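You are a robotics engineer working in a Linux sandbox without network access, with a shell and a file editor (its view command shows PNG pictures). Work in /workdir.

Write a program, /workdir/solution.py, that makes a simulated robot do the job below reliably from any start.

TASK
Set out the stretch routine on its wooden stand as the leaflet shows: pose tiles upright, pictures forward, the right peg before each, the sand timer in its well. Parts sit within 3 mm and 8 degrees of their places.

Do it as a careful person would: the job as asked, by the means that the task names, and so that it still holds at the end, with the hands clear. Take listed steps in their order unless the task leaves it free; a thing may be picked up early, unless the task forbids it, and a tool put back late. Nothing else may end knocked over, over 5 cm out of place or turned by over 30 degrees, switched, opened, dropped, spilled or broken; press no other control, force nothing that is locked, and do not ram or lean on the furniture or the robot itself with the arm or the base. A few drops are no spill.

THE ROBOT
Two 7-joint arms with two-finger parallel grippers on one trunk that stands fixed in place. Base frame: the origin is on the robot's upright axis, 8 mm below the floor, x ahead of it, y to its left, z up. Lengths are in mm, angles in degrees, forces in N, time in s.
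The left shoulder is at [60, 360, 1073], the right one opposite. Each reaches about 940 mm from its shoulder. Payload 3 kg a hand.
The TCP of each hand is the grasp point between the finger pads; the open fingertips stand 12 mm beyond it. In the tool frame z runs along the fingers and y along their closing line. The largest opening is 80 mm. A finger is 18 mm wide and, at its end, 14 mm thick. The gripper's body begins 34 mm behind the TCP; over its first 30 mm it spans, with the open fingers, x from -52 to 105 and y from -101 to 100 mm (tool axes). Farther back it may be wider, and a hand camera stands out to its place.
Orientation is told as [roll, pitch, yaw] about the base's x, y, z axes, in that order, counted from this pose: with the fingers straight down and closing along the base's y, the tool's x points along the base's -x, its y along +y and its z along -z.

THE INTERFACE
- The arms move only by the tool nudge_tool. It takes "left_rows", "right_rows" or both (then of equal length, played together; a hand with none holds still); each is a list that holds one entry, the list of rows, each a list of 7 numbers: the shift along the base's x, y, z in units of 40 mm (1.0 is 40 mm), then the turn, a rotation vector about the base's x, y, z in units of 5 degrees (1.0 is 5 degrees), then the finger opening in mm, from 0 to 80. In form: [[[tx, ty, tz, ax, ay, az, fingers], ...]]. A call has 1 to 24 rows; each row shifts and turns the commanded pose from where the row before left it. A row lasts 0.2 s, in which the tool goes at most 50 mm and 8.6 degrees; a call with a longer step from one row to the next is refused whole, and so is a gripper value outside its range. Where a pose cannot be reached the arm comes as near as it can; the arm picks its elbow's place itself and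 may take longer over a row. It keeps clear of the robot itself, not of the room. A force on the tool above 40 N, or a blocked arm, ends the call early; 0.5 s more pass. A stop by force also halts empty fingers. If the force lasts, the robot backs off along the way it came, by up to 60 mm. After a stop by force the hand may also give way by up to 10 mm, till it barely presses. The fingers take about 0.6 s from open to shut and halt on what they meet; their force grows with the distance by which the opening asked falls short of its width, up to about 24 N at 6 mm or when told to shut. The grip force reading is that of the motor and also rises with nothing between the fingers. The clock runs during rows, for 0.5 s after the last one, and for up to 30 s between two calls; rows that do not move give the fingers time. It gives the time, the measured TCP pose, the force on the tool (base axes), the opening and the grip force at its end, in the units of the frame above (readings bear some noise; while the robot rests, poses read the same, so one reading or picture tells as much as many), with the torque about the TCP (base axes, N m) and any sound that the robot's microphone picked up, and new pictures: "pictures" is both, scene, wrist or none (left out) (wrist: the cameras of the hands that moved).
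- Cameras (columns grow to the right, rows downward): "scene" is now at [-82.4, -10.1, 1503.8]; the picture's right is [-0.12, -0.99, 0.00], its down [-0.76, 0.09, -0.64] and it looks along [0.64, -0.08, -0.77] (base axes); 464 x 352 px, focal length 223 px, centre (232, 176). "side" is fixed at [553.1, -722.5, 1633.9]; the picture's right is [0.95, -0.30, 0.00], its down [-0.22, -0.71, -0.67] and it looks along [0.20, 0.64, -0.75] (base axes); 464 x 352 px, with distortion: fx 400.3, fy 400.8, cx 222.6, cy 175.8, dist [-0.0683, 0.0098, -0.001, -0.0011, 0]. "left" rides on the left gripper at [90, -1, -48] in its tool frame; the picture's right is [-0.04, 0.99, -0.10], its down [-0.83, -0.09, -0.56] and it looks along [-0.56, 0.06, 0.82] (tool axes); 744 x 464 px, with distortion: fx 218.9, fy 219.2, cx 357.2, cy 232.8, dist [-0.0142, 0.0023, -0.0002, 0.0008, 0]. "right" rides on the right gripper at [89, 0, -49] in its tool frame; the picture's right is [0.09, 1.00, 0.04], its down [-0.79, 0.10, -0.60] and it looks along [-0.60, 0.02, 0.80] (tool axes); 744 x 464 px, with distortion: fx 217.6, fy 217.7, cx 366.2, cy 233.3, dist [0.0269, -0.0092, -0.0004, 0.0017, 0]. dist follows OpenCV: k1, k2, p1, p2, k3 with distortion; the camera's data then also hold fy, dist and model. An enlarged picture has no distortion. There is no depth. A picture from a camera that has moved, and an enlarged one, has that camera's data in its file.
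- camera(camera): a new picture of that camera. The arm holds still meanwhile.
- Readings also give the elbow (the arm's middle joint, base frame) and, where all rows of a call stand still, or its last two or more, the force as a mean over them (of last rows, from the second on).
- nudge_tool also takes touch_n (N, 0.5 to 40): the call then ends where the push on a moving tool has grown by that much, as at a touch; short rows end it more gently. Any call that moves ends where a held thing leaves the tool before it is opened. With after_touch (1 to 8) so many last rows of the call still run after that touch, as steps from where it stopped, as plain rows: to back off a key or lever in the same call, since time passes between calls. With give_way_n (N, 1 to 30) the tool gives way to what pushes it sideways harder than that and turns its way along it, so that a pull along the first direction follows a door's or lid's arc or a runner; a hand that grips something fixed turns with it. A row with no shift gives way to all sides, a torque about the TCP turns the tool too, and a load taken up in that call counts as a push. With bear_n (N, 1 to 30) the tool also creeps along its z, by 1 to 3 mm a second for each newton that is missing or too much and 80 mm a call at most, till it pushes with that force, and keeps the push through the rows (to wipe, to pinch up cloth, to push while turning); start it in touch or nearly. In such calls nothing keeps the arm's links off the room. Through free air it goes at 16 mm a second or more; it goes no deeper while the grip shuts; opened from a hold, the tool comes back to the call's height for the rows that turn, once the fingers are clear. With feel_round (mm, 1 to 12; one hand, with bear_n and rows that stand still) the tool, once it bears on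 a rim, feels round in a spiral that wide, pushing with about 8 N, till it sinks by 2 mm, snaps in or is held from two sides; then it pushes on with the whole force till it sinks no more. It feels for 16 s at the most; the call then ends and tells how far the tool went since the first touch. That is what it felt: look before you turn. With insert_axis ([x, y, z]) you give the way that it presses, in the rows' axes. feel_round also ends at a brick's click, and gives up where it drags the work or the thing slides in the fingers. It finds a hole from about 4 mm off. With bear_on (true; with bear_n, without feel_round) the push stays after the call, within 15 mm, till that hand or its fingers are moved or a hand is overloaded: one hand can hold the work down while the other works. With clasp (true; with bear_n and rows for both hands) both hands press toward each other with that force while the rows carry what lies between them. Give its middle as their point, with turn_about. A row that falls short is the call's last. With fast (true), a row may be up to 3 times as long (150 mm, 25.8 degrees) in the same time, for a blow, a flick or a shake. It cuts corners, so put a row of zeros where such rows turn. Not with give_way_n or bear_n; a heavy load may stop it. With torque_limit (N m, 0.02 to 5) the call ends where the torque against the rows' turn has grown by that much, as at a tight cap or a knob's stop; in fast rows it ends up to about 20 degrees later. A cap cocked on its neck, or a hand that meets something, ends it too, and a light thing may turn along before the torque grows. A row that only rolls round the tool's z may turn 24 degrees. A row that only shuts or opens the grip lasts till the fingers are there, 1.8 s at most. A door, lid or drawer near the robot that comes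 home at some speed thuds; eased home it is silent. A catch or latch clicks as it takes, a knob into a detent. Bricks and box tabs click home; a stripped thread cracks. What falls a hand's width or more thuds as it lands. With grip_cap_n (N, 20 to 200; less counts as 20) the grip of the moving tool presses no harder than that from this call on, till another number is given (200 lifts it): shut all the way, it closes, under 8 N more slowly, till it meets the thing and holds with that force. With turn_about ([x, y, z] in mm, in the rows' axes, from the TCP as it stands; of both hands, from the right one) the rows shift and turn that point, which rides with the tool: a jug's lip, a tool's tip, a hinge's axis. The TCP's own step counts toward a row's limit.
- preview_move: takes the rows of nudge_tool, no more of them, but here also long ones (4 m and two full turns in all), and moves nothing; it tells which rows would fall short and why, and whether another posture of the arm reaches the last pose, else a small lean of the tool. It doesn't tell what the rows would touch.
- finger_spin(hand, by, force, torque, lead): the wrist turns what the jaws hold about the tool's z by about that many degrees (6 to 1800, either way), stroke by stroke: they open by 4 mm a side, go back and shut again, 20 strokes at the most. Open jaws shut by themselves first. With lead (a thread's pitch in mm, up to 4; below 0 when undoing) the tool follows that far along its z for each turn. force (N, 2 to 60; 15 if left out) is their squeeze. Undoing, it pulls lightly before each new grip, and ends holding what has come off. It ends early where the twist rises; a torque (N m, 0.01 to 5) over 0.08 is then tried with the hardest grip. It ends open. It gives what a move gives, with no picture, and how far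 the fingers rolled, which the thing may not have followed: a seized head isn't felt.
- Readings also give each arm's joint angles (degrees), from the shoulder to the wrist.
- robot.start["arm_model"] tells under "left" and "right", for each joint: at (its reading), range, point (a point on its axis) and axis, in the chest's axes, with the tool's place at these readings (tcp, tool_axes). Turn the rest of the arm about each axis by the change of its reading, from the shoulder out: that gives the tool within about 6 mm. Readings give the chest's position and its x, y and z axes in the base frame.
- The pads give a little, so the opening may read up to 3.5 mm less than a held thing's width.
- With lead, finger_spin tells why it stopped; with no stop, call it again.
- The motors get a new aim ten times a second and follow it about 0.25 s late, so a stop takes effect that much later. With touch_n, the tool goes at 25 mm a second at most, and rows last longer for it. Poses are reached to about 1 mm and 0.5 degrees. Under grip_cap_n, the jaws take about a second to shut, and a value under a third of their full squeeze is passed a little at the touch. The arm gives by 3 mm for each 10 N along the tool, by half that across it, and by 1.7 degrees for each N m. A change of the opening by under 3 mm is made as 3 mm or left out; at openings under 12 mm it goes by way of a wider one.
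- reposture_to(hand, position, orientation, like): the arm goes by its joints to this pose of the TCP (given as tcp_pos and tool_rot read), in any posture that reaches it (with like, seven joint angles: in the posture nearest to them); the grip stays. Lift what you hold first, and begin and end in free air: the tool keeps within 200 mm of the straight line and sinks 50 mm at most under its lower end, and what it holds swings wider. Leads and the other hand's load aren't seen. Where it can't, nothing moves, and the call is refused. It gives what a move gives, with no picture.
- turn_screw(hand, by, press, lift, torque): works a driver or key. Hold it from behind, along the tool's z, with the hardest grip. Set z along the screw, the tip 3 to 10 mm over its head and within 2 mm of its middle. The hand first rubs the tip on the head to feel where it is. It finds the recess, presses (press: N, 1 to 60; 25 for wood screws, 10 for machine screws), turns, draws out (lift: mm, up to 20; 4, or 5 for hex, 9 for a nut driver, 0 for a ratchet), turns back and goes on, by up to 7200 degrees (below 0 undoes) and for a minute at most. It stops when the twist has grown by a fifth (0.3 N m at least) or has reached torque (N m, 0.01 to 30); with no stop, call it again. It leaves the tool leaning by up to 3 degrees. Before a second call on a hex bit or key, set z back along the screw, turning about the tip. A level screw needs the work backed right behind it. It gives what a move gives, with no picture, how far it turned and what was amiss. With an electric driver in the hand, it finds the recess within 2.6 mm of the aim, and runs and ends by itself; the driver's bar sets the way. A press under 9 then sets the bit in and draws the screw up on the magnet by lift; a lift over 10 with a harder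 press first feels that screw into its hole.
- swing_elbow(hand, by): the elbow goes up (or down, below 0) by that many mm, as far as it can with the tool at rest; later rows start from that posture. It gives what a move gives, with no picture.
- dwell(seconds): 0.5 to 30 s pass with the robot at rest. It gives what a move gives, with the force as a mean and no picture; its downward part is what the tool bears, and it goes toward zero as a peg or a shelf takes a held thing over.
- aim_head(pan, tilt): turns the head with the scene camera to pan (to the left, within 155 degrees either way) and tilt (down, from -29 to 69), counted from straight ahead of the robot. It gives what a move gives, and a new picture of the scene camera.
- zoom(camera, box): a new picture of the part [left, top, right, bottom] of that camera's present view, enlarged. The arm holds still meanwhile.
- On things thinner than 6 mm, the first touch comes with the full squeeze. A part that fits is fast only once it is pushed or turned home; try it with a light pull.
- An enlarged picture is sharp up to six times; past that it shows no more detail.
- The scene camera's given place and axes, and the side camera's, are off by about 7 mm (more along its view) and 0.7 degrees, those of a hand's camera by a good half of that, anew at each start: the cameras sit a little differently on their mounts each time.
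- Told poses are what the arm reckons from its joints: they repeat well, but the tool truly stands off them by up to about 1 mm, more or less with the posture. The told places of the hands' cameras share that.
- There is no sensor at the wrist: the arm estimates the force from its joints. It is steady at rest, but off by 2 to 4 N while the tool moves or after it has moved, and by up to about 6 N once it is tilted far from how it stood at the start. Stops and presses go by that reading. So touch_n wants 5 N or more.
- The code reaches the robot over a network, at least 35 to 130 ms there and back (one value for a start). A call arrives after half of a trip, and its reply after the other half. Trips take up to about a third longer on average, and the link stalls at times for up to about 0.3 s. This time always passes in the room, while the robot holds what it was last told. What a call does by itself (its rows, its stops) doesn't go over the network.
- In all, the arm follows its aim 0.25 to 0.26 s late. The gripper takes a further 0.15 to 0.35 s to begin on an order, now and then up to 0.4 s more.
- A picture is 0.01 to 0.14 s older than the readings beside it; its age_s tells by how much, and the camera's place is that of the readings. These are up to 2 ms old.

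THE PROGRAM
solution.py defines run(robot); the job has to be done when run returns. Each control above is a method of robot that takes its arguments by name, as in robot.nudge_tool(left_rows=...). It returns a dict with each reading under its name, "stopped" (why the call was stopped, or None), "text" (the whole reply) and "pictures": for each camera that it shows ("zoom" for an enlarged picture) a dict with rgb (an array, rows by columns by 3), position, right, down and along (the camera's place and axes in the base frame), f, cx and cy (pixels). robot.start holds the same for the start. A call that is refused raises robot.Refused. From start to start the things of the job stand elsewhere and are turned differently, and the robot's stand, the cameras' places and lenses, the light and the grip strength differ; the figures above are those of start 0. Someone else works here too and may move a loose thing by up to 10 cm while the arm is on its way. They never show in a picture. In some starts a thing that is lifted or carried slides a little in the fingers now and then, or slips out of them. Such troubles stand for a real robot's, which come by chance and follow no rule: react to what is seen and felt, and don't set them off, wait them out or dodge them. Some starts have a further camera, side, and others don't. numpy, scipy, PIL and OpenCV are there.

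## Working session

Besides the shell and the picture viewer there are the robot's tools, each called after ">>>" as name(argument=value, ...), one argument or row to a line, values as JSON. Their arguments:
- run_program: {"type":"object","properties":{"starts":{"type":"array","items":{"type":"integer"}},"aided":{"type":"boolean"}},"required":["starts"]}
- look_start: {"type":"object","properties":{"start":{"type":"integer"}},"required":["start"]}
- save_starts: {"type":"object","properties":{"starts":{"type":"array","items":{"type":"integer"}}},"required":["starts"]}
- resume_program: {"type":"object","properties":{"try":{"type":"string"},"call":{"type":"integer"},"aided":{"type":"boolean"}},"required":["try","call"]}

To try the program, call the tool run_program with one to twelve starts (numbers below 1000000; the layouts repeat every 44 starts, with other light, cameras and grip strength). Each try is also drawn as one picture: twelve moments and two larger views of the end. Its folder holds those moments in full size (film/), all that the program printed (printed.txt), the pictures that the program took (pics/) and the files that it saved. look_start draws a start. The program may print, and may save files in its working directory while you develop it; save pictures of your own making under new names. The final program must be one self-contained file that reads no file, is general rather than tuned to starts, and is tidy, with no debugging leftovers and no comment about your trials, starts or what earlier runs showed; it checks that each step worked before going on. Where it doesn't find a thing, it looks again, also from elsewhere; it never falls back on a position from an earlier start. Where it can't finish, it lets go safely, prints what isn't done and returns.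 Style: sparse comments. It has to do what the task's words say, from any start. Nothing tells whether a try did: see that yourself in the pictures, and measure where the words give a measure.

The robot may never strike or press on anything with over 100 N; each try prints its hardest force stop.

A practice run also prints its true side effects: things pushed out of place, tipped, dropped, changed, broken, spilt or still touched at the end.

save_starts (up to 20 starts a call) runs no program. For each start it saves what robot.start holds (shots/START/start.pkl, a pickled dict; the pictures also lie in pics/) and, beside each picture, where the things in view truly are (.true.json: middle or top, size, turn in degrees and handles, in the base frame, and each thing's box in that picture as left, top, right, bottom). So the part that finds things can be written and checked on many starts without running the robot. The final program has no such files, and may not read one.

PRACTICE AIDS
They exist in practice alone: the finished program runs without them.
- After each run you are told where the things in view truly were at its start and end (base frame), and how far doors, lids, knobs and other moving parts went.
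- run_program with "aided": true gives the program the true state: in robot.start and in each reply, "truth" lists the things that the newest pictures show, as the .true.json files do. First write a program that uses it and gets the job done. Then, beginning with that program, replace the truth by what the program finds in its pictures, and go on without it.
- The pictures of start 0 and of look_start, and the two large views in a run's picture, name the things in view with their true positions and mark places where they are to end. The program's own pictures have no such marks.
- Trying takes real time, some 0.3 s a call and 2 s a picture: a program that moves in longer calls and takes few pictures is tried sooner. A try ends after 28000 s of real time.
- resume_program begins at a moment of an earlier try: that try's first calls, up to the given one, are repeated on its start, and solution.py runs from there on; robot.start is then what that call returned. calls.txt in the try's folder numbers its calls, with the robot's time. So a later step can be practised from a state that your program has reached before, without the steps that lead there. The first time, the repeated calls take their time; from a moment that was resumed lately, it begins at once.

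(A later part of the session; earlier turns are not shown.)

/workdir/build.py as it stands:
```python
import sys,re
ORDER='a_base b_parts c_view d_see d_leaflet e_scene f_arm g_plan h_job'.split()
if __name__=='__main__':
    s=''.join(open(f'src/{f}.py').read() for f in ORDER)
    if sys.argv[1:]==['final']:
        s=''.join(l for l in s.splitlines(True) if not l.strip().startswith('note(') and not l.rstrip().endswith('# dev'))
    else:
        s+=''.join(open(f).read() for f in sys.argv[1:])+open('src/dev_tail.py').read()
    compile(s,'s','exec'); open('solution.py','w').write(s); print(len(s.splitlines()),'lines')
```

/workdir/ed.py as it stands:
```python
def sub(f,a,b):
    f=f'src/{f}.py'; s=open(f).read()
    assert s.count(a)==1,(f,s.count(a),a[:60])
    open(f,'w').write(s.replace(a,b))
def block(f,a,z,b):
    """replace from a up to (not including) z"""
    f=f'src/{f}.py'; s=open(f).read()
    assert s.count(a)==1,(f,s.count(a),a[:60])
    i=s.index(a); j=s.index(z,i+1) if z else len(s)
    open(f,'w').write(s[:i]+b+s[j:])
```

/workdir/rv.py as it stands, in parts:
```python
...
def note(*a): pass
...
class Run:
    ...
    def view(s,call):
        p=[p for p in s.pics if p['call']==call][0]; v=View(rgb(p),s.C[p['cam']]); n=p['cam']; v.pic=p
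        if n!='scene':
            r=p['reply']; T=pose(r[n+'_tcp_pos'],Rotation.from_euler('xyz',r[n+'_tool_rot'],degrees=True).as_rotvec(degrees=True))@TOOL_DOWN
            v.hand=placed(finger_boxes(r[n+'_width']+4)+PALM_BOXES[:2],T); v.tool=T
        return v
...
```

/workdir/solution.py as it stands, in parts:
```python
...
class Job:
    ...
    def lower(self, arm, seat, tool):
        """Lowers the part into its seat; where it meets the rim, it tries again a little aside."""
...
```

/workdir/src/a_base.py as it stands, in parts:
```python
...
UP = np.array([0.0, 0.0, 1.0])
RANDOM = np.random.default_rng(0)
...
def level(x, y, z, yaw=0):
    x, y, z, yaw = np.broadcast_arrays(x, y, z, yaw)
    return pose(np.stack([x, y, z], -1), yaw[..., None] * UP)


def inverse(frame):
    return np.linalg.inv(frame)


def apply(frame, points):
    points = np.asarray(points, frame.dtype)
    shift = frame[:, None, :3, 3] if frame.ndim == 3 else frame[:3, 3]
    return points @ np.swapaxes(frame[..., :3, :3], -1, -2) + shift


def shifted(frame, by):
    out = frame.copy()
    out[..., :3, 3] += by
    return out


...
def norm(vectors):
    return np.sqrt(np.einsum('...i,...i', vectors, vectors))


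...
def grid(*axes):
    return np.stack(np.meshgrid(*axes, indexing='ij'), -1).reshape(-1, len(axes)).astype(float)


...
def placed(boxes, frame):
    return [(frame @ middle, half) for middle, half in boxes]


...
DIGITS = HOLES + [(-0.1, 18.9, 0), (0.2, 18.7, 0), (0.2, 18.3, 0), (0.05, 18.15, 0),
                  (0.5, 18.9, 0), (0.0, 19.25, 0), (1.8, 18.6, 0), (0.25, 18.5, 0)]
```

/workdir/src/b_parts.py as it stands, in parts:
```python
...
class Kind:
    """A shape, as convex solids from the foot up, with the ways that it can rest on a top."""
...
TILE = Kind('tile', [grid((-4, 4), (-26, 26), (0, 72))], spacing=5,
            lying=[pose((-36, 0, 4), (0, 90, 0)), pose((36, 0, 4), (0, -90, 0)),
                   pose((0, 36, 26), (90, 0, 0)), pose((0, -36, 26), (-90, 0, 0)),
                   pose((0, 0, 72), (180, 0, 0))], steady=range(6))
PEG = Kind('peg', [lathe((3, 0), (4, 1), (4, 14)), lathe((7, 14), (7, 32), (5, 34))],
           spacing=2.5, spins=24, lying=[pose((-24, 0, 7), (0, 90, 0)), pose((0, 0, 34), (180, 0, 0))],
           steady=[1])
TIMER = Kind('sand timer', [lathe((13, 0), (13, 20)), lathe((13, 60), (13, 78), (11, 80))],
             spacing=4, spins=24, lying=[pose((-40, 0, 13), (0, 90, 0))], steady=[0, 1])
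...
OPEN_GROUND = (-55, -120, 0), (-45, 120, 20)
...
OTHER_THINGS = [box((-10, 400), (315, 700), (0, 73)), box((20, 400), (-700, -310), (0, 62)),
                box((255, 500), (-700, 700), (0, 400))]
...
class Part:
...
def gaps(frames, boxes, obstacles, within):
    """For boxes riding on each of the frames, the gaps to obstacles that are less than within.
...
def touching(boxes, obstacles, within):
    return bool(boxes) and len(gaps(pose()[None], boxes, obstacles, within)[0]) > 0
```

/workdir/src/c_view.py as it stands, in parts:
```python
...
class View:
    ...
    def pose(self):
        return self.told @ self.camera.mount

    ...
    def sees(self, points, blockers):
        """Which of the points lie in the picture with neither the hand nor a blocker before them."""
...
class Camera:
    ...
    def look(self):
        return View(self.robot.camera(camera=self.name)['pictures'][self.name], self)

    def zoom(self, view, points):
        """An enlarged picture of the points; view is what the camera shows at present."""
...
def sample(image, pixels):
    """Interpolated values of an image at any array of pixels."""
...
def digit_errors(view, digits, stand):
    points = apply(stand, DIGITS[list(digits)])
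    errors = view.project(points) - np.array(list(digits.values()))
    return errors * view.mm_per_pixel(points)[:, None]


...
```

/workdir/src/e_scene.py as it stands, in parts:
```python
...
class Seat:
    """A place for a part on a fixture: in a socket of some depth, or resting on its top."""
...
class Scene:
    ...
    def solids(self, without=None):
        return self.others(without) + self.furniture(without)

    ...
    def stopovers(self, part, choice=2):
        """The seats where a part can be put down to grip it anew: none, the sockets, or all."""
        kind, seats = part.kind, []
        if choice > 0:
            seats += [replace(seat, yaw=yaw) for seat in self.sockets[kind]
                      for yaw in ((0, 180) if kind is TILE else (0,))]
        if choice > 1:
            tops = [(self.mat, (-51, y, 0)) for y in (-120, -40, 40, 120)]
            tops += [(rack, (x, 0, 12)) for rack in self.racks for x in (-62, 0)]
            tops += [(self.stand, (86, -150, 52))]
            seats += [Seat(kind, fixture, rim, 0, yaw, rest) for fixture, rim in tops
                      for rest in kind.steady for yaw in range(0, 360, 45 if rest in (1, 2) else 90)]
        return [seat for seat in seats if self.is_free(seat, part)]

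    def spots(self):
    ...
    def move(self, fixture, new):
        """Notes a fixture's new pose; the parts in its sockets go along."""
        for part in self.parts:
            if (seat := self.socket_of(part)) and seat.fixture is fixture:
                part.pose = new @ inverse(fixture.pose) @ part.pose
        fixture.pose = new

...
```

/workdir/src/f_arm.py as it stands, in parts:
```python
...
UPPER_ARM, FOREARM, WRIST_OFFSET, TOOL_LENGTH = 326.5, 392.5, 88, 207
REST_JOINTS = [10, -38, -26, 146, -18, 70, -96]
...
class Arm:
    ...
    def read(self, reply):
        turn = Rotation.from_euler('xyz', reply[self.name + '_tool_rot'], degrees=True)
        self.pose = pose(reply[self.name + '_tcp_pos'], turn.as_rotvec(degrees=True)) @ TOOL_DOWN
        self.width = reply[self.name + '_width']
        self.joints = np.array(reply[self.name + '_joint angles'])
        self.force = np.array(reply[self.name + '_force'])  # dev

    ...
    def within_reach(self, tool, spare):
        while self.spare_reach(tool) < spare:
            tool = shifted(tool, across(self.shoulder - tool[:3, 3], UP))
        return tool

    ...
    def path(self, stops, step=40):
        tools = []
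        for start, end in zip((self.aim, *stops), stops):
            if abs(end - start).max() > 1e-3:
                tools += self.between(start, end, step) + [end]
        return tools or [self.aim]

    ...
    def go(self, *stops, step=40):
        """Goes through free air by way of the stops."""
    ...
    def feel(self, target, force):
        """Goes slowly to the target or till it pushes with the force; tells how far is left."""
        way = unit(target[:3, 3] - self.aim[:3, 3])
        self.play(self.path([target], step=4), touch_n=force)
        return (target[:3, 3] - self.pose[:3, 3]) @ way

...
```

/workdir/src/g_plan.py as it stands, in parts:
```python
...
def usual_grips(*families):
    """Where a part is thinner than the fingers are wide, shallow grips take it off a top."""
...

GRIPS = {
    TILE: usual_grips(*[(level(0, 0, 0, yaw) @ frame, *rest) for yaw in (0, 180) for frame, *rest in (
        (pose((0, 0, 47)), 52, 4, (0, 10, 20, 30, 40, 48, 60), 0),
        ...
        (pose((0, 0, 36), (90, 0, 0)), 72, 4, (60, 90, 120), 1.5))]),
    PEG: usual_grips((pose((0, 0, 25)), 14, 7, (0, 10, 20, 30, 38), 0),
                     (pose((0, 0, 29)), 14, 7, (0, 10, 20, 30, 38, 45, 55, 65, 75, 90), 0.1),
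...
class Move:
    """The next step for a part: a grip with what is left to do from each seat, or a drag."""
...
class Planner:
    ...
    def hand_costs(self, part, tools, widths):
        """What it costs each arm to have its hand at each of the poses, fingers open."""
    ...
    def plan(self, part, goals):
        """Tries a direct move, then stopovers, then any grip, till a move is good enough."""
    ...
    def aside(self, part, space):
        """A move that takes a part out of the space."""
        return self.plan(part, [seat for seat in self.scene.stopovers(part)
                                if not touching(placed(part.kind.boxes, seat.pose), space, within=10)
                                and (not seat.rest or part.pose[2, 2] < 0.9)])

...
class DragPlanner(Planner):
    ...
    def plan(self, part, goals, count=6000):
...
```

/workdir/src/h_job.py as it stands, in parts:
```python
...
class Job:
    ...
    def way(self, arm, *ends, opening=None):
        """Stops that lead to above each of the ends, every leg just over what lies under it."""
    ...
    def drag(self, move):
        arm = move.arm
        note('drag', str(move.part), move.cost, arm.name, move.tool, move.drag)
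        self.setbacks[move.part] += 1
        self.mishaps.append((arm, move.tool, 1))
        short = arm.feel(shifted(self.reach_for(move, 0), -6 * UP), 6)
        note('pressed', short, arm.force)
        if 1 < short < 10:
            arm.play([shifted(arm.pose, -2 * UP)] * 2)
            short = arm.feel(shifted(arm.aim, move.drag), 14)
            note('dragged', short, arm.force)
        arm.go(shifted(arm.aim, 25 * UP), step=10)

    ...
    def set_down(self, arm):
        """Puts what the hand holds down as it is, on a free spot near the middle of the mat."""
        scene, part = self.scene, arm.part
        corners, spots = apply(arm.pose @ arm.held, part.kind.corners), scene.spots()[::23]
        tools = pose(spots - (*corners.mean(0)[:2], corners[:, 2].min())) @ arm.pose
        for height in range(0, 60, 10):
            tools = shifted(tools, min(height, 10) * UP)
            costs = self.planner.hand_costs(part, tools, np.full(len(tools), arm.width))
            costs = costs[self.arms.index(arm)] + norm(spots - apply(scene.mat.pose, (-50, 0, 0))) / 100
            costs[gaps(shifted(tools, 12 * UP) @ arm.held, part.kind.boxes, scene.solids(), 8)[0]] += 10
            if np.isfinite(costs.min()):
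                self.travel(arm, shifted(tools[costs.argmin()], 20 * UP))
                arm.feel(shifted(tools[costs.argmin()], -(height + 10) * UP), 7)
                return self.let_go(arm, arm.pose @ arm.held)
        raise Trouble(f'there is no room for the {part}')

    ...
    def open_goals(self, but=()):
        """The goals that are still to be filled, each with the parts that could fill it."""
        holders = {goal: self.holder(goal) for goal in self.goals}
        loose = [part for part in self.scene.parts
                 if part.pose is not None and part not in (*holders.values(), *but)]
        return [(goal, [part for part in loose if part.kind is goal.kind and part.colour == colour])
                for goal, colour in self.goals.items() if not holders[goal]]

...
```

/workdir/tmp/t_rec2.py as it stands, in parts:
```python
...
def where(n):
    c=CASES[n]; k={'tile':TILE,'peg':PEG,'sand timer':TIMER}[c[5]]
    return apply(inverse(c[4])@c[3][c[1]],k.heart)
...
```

```bash
cd /workdir && awk 'length>100 && $0 !~ /^ *note\(/ {print FILENAME":"FNR": "$0}' src/[a-h]_*.py | sed 's/^src\///'
```

```text
b_parts.py:33:                     yield start + share * (end - start), normals[face], normals[other], corners.mean(0)
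b_parts.py:55:            spacing=2.5, spins=24, lying=[pose((-24, 0, 7), (0, 90, 0)), pose((0, 0, 34), (180, 0, 0))],
b_parts.py:60: STAND = Kind('stand', [grid((-10, 54), (-185, 185), (0, 24)), grid((54, 118), (-185, 185), (0, 52))],
b_parts.py:64: MAT = Kind('mat', [grid((-240, 400), (-700, 700), (-60, -8)), grid((-135, 135), (-300, 300), (-40, 0))],
c_view.py:24:             blank = np.argwhere(((source < 0) | (source > self.size - 1)).any(-1))[:, ::-1] / self.size
c_view.py:46:         """Which of the points lie in the picture with neither the hand nor a blocker before them."""
c_view.py:131:     surroundings = apply(stand, (DIGITS[:, None] + grid((-7, 0, 7), (-5, 0, 5), [0])).reshape(-1, 3))
c_view.py:195:                    for index, off in zip(digits, digit_errors(view, digits, stand)) if norm(off) < 2]
d_see.py:89:         return norm(sample(smooth, outline.pixels + at + by) - sample(smooth, outline.pixels + at - by)) ** 2
d_see.py:93:     return np.bincount(outline.index, fit, len(poses)), np.bincount(outline.index, minlength=len(poses))
e_scene.py:54:         return [zone for zone in placed(OTHER_THINGS, self.mat.pose) if not touching(fetched, [zone], 5)]
e_scene.py:74:                       for rest in kind.steady for yaw in range(0, 360, 45 if rest in (1, 2) else 90)]
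e_scene.py:145:                         spots = spots[norm((spots - apply(part.pose, part.kind.heart))[:, :2]) < within]
f_arm.py:60:         dip = np.arccos(((FOREARM ** 2 + span ** 2 - UPPER_ARM ** 2) / (2 * FOREARM * span)).clip(-1, 1))
f_arm.py:158:                 self.read(self.robot.reposture_to(hand=self.name, position=self.rest[:3, 3].tolist(),
f_arm.py:159:                                                   orientation=[0, 0, -90 * self.side], like=REST_JOINTS))
g_plan.py:49:         grips.append((level(0, 0, 0, spins * (kind is not TILE)) @ poses, np.full(count, width), costs))
g_plan.py:54:     TILE: usual_grips(*[(level(0, 0, 0, yaw) @ frame, *rest) for yaw in (0, 180) for frame, *rest in (
g_plan.py:142:         costs = self.hand_costs(part, tools.reshape(-1, 4, 4), np.resize(grips.widths, tools.size // 16))
g_plan.py:151:         return Move(costs.min(), part, self.arms[arm], tools[0, spin, grip], inverse(grips.poses[grip]),
g_plan.py:171:         return Move(costs.min(), part, self.arms[arm], tools[fit[best]], inverse(grip.poses), grip.widths)
g_plan.py:177:         tolls = np.array([0.1 if seat.depth else 1.2 if seat.rest in (1, 2) else 3 for seat in seats])
g_plan.py:200:         """Of the pairs of goal and parts, a move for the first that is easy, else for the easiest."""
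g_plan.py:211:                                 if not touching(placed(part.kind.boxes, seat.pose), space, within=10)
g_plan.py:260:         spots = apply(middle, half * np.where(top, top, RANDOM.uniform(-0.7, 0.7, (count, 3)) * (half > 13)))
g_plan.py:264:         tools = shifted(tools, spots - tips[np.arange(count), (tips @ middle[:3, :3] @ top).argmin(1)])
h_job.py:31:             bodies.append((placed(arm.part.kind.boxes, arm.held), 10 if arm.part.kind is PEG else 16))
h_job.py:53:         return self.way(arm, *shifted(tools, (hearts.clip(*OPEN_GROUND) - hearts) @ mat[:3, :3].T), end)
h_job.py:61:                     arm.go(arm.within_reach(shifted(arm.pose, (arm.rest - arm.pose)[2, 3] * UP), 40))
h_job.py:87:         return [self.head.zoom(wide, apply(frame, grid((-160, 150), (-10 * side, 340 * side), (0, 70))))
h_job.py:115:             yield self.head.zoom(self.head.look(), apply(mat, grid((250, 450), (-spread, spread), (0, 280))))
h_job.py:124:                 pegs, timer = [Part(PEG, colour) for _, _, colour in routine], [Part(TIMER, 'white')]
h_job.py:132:         """Takes pictures from all round, from other places in a retry, and finds everything anew."""
h_job.py:253:         return norm(pads - before) < 5 or (abs(pads - arm.part.kind.heart) < arm.part.kind.half).all()
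h_job.py:259:         return arm.camera.zoom(view, apply(arm.pose @ arm.held, grid((-20, 20), (-20, 20), (-14, 40))))
h_job.py:364:             costs = costs[self.arms.index(arm)] + norm(spots - apply(scene.mat.pose, (-50, 0, 0))) / 100
h_job.py:365:             costs[gaps(shifted(tools, 12 * UP) @ arm.held, part.kind.boxes, scene.solids(), 8)[0]] += 10
h_job.py:418:             if part is not but and self.put_aside.count(part) < 3 and touching(part.boxes, space, 2):
h_job.py:427:         pairs = sorted(self.open_goals(self.put_aside + given_up), key=lambda pair: pair[0] is not first)
h_job.py:459:         off = (inverse(scene.stand.pose) @ scene.mat.pose)[0, 3] - pull * (busy and self.impasses in (0, 2))
```

```bash
cd /workdir && cat > tmp/e50.py <<'EOF'
import sys; sys.path.insert(0,'.')
from ed import *
sub('b_parts',"""                    yield start + share * (end - start), normals[face], normals[other], corners.mean(0)
""","""                    point = start + share * (end - start)
                    yield point, normals[face], normals[other], corners.mean(0)
""")
sub('b_parts',"""           spacing=2.5, spins=24, lying=[pose((-24, 0, 7), (0, 90, 0)), pose((0, 0, 34), (180, 0, 0))],
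           steady=[1])""","""           spacing=2.5, spins=24,
           lying=[pose((-24, 0, 7), (0, 90, 0)), pose((0, 0, 34), (180, 0, 0))], steady=[1])""")
sub('b_parts',"""STAND = Kind('stand', [grid((-10, 54), (-185, 185), (0, 24)), grid((54, 118), (-185, 185), (0, 52))],
             spacing=20)""","""STAND = Kind('stand', [grid((-10, 54), (-185, 185), (0, 24)),
                       grid((54, 118), (-185, 185), (0, 52))], spacing=20)""")
sub('b_parts',"""MAT = Kind('mat', [grid((-240, 400), (-700, 700), (-60, -8)), grid((-135, 135), (-300, 300), (-40, 0))],
           spacing=100)""","""MAT = Kind('mat', [grid((-240, 400), (-700, 700), (-60, -8)),
                   grid((-135, 135), (-300, 300), (-40, 0))], spacing=100)""")
sub('c_view',"""            blank = np.argwhere(((source < 0) | (source > self.size - 1)).any(-1))[:, ::-1] / self.size
""","""            outside = ((source < 0) | (source > self.size - 1)).any(-1)
            blank = np.argwhere(outside)[:, ::-1] / self.size
""")
sub('c_view','''"""Which of the points lie in the picture with neither the hand nor a blocker before them."""''','''"""Which of the points lie in the picture, hidden by neither the hand nor a blocker."""''')
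sub('c_view',"""    surroundings = apply(stand, (DIGITS[:, None] + grid((-7, 0, 7), (-5, 0, 5), [0])).reshape(-1, 3))
    for index in np.nonzero(view.sees(surroundings, blockers).reshape(8, -1).all(1))[0]:""","""    around = apply(stand, (DIGITS[:, None] + grid((-7, 0, 7), (-5, 0, 5), [0])).reshape(-1, 3))
    for index in np.nonzero(view.sees(around, blockers).reshape(8, -1).all(1))[0]:""")
sub('c_view',"""                   for index, off in zip(digits, digit_errors(view, digits, stand)) if norm(off) < 2]""","""                   for index, off in zip(digits, digit_errors(view, digits, stand))
                   if norm(off) < 2]""")
sub('d_see',"""        return norm(sample(smooth, outline.pixels + at + by) - sample(smooth, outline.pixels + at - by)) ** 2
""","""        pixels = outline.pixels + at
        return norm(sample(smooth, pixels + by) - sample(smooth, pixels - by)) ** 2
""")
sub('d_see',"""    return np.bincount(outline.index, fit, len(poses)), np.bincount(outline.index, minlength=len(poses))
""","""    return [np.bincount(outline.index, weights, len(poses)) for weights in (fit, None)]
""")
sub('e_scene',"""        return [zone for zone in placed(OTHER_THINGS, self.mat.pose) if not touching(fetched, [zone], 5)]
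""","""        return [zone for zone in placed(OTHER_THINGS, self.mat.pose)
                if not touching(fetched, [zone], within=5)]
""")
sub('e_scene',"""            seats += [Seat(kind, fixture, rim, 0, yaw, rest) for fixture, rim in tops
                      for rest in kind.steady for yaw in range(0, 360, 45 if rest in (1, 2) else 90)]
""","""            seats += [Seat(kind, fixture, rim, 0, yaw, rest)
                      for fixture, rim in tops for rest in kind.steady
                      for yaw in range(0, 360, 45 if rest in (1, 2) else 90)]
""")
sub('e_scene',"""                        spots = spots[norm((spots - apply(part.pose, part.kind.heart))[:, :2]) < within]
""","""                        heart = apply(part.pose, part.kind.heart)
                        spots = spots[norm((spots - heart)[:, :2]) < within]
""")
sub('f_arm',"""        dip = np.arccos(((FOREARM ** 2 + span ** 2 - UPPER_ARM ** 2) / (2 * FOREARM * span)).clip(-1, 1))
""","""        cosine = (FOREARM ** 2 + span ** 2 - UPPER_ARM ** 2) / (2 * FOREARM * span)
        dip = np.arccos(cosine.clip(-1, 1))
""")
sub('f_arm',"""                self.read(self.robot.reposture_to(hand=self.name, position=self.rest[:3, 3].tolist(),
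                                                  orientation=[0, 0, -90 * self.side], like=REST_JOINTS))
""","""                self.read(self.robot.reposture_to(
                    hand=self.name, position=self.rest[:3, 3].tolist(),
                    orientation=[0, 0, -90 * self.side], like=REST_JOINTS))
""")
sub('g_plan',"""        grips.append((level(0, 0, 0, spins * (kind is not TILE)) @ poses, np.full(count, width), costs))
""","""        poses = level(0, 0, 0, spins * (kind is not TILE)) @ poses
        grips.append((poses, np.full(count, width), costs))
""")
block('g_plan',"GRIPS = {\n","    PEG: usual_grips(","""TILE_HOLDS = [(pose((0, 0, 47)), 52, 4, (0, 10, 20, 30, 40, 48, 60), 0),
              (pose((0, 0, 53)), 52, 4, (0, 10, 20, 30, 39, 48, 60), 0.15),
              (pose((0, 0, 58)), 52, 4, (0, 10, 20, 30, 40, 48, 60, 75), 0.3),
              (pose((0, 0, 65)), 52, 4, (0, 10, 20, 30, 39, 48, 60), 0.7),
              (pose((0, 0, 38)), 52, 4, (60, 75, 90, 110, 130), 0.3),
              (pose((0, 0, 52), (0, 0, 90)), 8, 26, (0,), 1.5),
              (pose((0, 0, 60), (0, 0, 90)), 8, 26, (30, 60, 90), 2),
              (pose((0, 0, 36), (90, 0, 0)), 72, 4, (60, 90, 120), 1.5)]
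GRIPS = {
    TILE: usual_grips(*[(level(0, 0, 0, yaw) @ frame, *rest)
                        for yaw in (0, 180) for frame, *rest in TILE_HOLDS]),
""")
sub('g_plan',"""        costs = self.hand_costs(part, tools.reshape(-1, 4, 4), np.resize(grips.widths, tools.size // 16))
""","""        widths = np.resize(grips.widths, tools.size // 16)
        costs = self.hand_costs(part, tools.reshape(-1, 4, 4), widths)
""")
sub('g_plan',"""        return Move(costs.min(), part, self.arms[arm], tools[0, spin, grip], inverse(grips.poses[grip]),
                    grips.widths[grip])""","""        return Move(costs.min(), part, self.arms[arm], tools[0, spin, grip],
                    inverse(grips.poses[grip]), grips.widths[grip])""")
sub('g_plan',"""        return Move(costs.min(), part, self.arms[arm], tools[fit[best]], inverse(grip.poses), grip.widths)""","""        return Move(costs.min(), part, self.arms[arm], tools[fit[best]],
                    inverse(grip.poses), grip.widths)""")
sub('g_plan',"""        tolls = np.array([0.1 if seat.depth else 1.2 if seat.rest in (1, 2) else 3 for seat in seats])""","""        tolls = np.array([0.1 if seat.depth else 1.2 if seat.rest in (1, 2) else 3
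                          for seat in seats])""")
sub('g_plan','''"""Of the pairs of goal and parts, a move for the first that is easy, else for the easiest."""''','''"""Of the pairs of goal and parts, a move for the first easy one, else for the easiest."""''')
sub('g_plan',"""        return self.plan(part, [seat for seat in self.scene.stopovers(part)
                                if not touching(placed(part.kind.boxes, seat.pose), space, within=10)
                                and (not seat.rest or part.pose[2, 2] < 0.9)])""","""        seats = [seat for seat in self.scene.stopovers(part)
                 if not touching(placed(part.kind.boxes, seat.pose), space, within=10)]
        return self.plan(part, [seat for seat in seats if not seat.rest or part.pose[2, 2] < 0.9])""")
sub('g_plan',"""        spots = apply(middle, half * np.where(top, top, RANDOM.uniform(-0.7, 0.7, (count, 3)) * (half > 13)))
""","""        shares = RANDOM.uniform(-0.7, 0.7, (count, 3)) * (half > 13)
        spots = apply(middle, half * np.where(top, top, shares))
""")
sub('g_plan',"""        tools = shifted(tools, spots - tips[np.arange(count), (tips @ middle[:3, :3] @ top).argmin(1)])
""","""        lowest = (tips @ middle[:3, :3] @ top).argmin(1)
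        tools = shifted(tools, spots - tips[np.arange(count), lowest])
""")
sub('h_job',"""            bodies.append((placed(arm.part.kind.boxes, arm.held), 10 if arm.part.kind is PEG else 16))
""","""            kind = arm.part.kind
            bodies.append((placed(kind.boxes, arm.held), 10 if kind is PEG else 16))
""")
sub('h_job',"""        return self.way(arm, *shifted(tools, (hearts.clip(*OPEN_GROUND) - hearts) @ mat[:3, :3].T), end)
""","""        detours = (hearts.clip(*OPEN_GROUND) - hearts) @ mat[:3, :3].T
        return self.way(arm, *shifted(tools, detours), end)
""")
sub('h_job',"""                    arm.go(arm.within_reach(shifted(arm.pose, (arm.rest - arm.pose)[2, 3] * UP), 40))
""","""                    raised = shifted(arm.pose, (arm.rest - arm.pose)[2, 3] * UP)
                    arm.go(arm.within_reach(raised, 40))
""")
sub('h_job',"""        return [self.head.zoom(wide, apply(frame, grid((-160, 150), (-10 * side, 340 * side), (0, 70))))
                for side in (1, -1)]""","""        halves = [grid((-160, 150), (-10 * side, 340 * side), (0, 70)) for side in (1, -1)]
        return [self.head.zoom(wide, apply(frame, half)) for half in halves]""")
sub('h_job',"""            yield self.head.zoom(self.head.look(), apply(mat, grid((250, 450), (-spread, spread), (0, 280))))
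""","""            behind = apply(mat, grid((250, 450), (-spread, spread), (0, 280)))
            yield self.head.zoom(self.head.look(), behind)
""")
sub('h_job',"""                pegs, timer = [Part(PEG, colour) for _, _, colour in routine], [Part(TIMER, 'white')]
""","""                pegs = [Part(PEG, colour) for _, _, colour in routine]
                timer = [Part(TIMER, 'white')]
""")
sub('h_job','''"""Takes pictures from all round, from other places in a retry, and finds everything anew."""''','''"""Looks from all round, from other places in a retry, and finds everything anew."""''')
sub('h_job',"""        return norm(pads - before) < 5 or (abs(pads - arm.part.kind.heart) < arm.part.kind.half).all()
""","""        kind = arm.part.kind
        return norm(pads - before) < 5 or (abs(pads - kind.heart) < kind.half).all()
""")
sub('h_job',"""        return arm.camera.zoom(view, apply(arm.pose @ arm.held, grid((-20, 20), (-20, 20), (-14, 40))))
""","""        around = apply(arm.pose @ arm.held, grid((-20, 20), (-20, 20), (-14, 40)))
        return arm.camera.zoom(view, around)
""")
sub('h_job',"""        for height in range(0, 60, 10):
            tools = shifted(tools, min(height, 10) * UP)
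            costs = self.planner.hand_costs(part, tools, np.full(len(tools), arm.width))
            costs = costs[self.arms.index(arm)] + norm(spots - apply(scene.mat.pose, (-50, 0, 0))) / 100
            costs[gaps(shifted(tools, 12 * UP) @ arm.held, part.kind.boxes, scene.solids(), 8)[0]] += 10
""","""        remoteness = norm(spots - apply(scene.mat.pose, (-50, 0, 0))) / 100
        for height in range(0, 60, 10):
            tools = shifted(tools, min(height, 10) * UP)
            costs = self.planner.hand_costs(part, tools, np.full(len(tools), arm.width))
            costs = costs[self.arms.index(arm)] + remoteness
            hovering = shifted(tools, 12 * UP) @ arm.held
            costs[gaps(hovering, part.kind.boxes, scene.solids(), 8)[0]] += 10
""")
sub('h_job',"""            if part is not but and self.put_aside.count(part) < 3 and touching(part.boxes, space, 2):
                if move := self.planner.aside(part, space):
""","""            if part is not but and self.put_aside.count(part) < 3:
                if touching(part.boxes, space, 2) and (move := self.planner.aside(part, space)):
""")
sub('h_job',"""        pairs = sorted(self.open_goals(self.put_aside + given_up), key=lambda pair: pair[0] is not first)
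""","""        pairs = self.open_goals(self.put_aside + given_up)
        pairs.sort(key=lambda pair: pair[0] is not first)
""")
sub('h_job',"""        off = (inverse(scene.stand.pose) @ scene.mat.pose)[0, 3] - pull * (busy and self.impasses in (0, 2))
""","""        wanted = pull if busy and self.impasses in (0, 2) else 0
        off = (inverse(scene.stand.pose) @ scene.mat.pose)[0, 3] - wanted
""")
sub('h_job',"""            short = arm.feel(shifted(arm.aim, move.drag), 14)
            note('dragged', short, arm.force)""","""            arm.feel(shifted(arm.aim, move.drag), 14)
            note('dragged', 0, arm.force)""")
EOF
python tmp/e50.py && awk 'length>100 && $0 !~ /^ *note\(/ {print FILENAME":"FNR": "$0}' src/[a-h]_*.py; tail -3 src/b_parts.py; head -4 src/c_view.py; wc -l tmp/e49.txt
```

```text
def touching(boxes, obstacles, within):
    return bool(boxes) and len(gaps(pose()[None], boxes, obstacles, within)[0]) > 0

# ---------------------------------------------------------------- pictures

class View:
14 tmp/e49.txt
```

```bash
cd /workdir && python - <<'EOF'
s=open('src/c_view.py').read()
open('src/c_view.py','w').write('\n'+s)
EOF
python build.py final && python - <<'EOF'
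import ast,re,collections
s=open('/workdir/solution.py').read()
t=ast.parse(s)
names=collections.Counter()
for n in ast.walk(t):
    if isinstance(n,ast.Name): names[n.id]+=1
    if isinstance(n,ast.Attribute): names[n.attr]+=1
    if isinstance(n,ast.keyword) and n.arg: names[n.arg]+=1
for n in ast.walk(t):
    if isinstance(n,(ast.FunctionDef,ast.ClassDef)) and names[n.name]==0 and not n.name.startswith('__'): print('unused def',n.name)
    if isinstance(n,ast.alias) and names[n.asname or n.name]==0: print('unused import',n.name)
for n in t.body:
    if isinstance(n,ast.Assign):
        for x in ast.walk(n.targets[0]):
            if isinstance(x,ast.Name) and names[x.id]<2: print('unused const',x.id)
for f in ast.walk(t):
    if isinstance(f,ast.FunctionDef):
        st={x.id for x in ast.walk(f) if isinstance(x,ast.Name) and isinstance(x.ctx,ast.Store)}|{a.arg for a in f.args.args}
        ld={x.id for x in ast.walk(f) if isinstance(x,ast.Name) and isinstance(x.ctx,ast.Load)}
        for u in st-ld-{'_','self'}: print('unused local',f.name,u)
at=collections.Counter((x.attr,type(x.ctx).__name__) for x in ast.walk(t) if isinstance(x,ast.Attribute))
for (a,c) in at:
    if c=='Store' and (a,'Load') not in at: print('attr never read',a)
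print([i for i,l in enumerate(s.splitlines()) if 'note' in l.lower() and 'Notes' not in l], re.findall(r'\n{4,}',s))
EOF
python build.py
```

```text
1813 lines
unused def run
unused local plan goals
[] []
1880 lines
```

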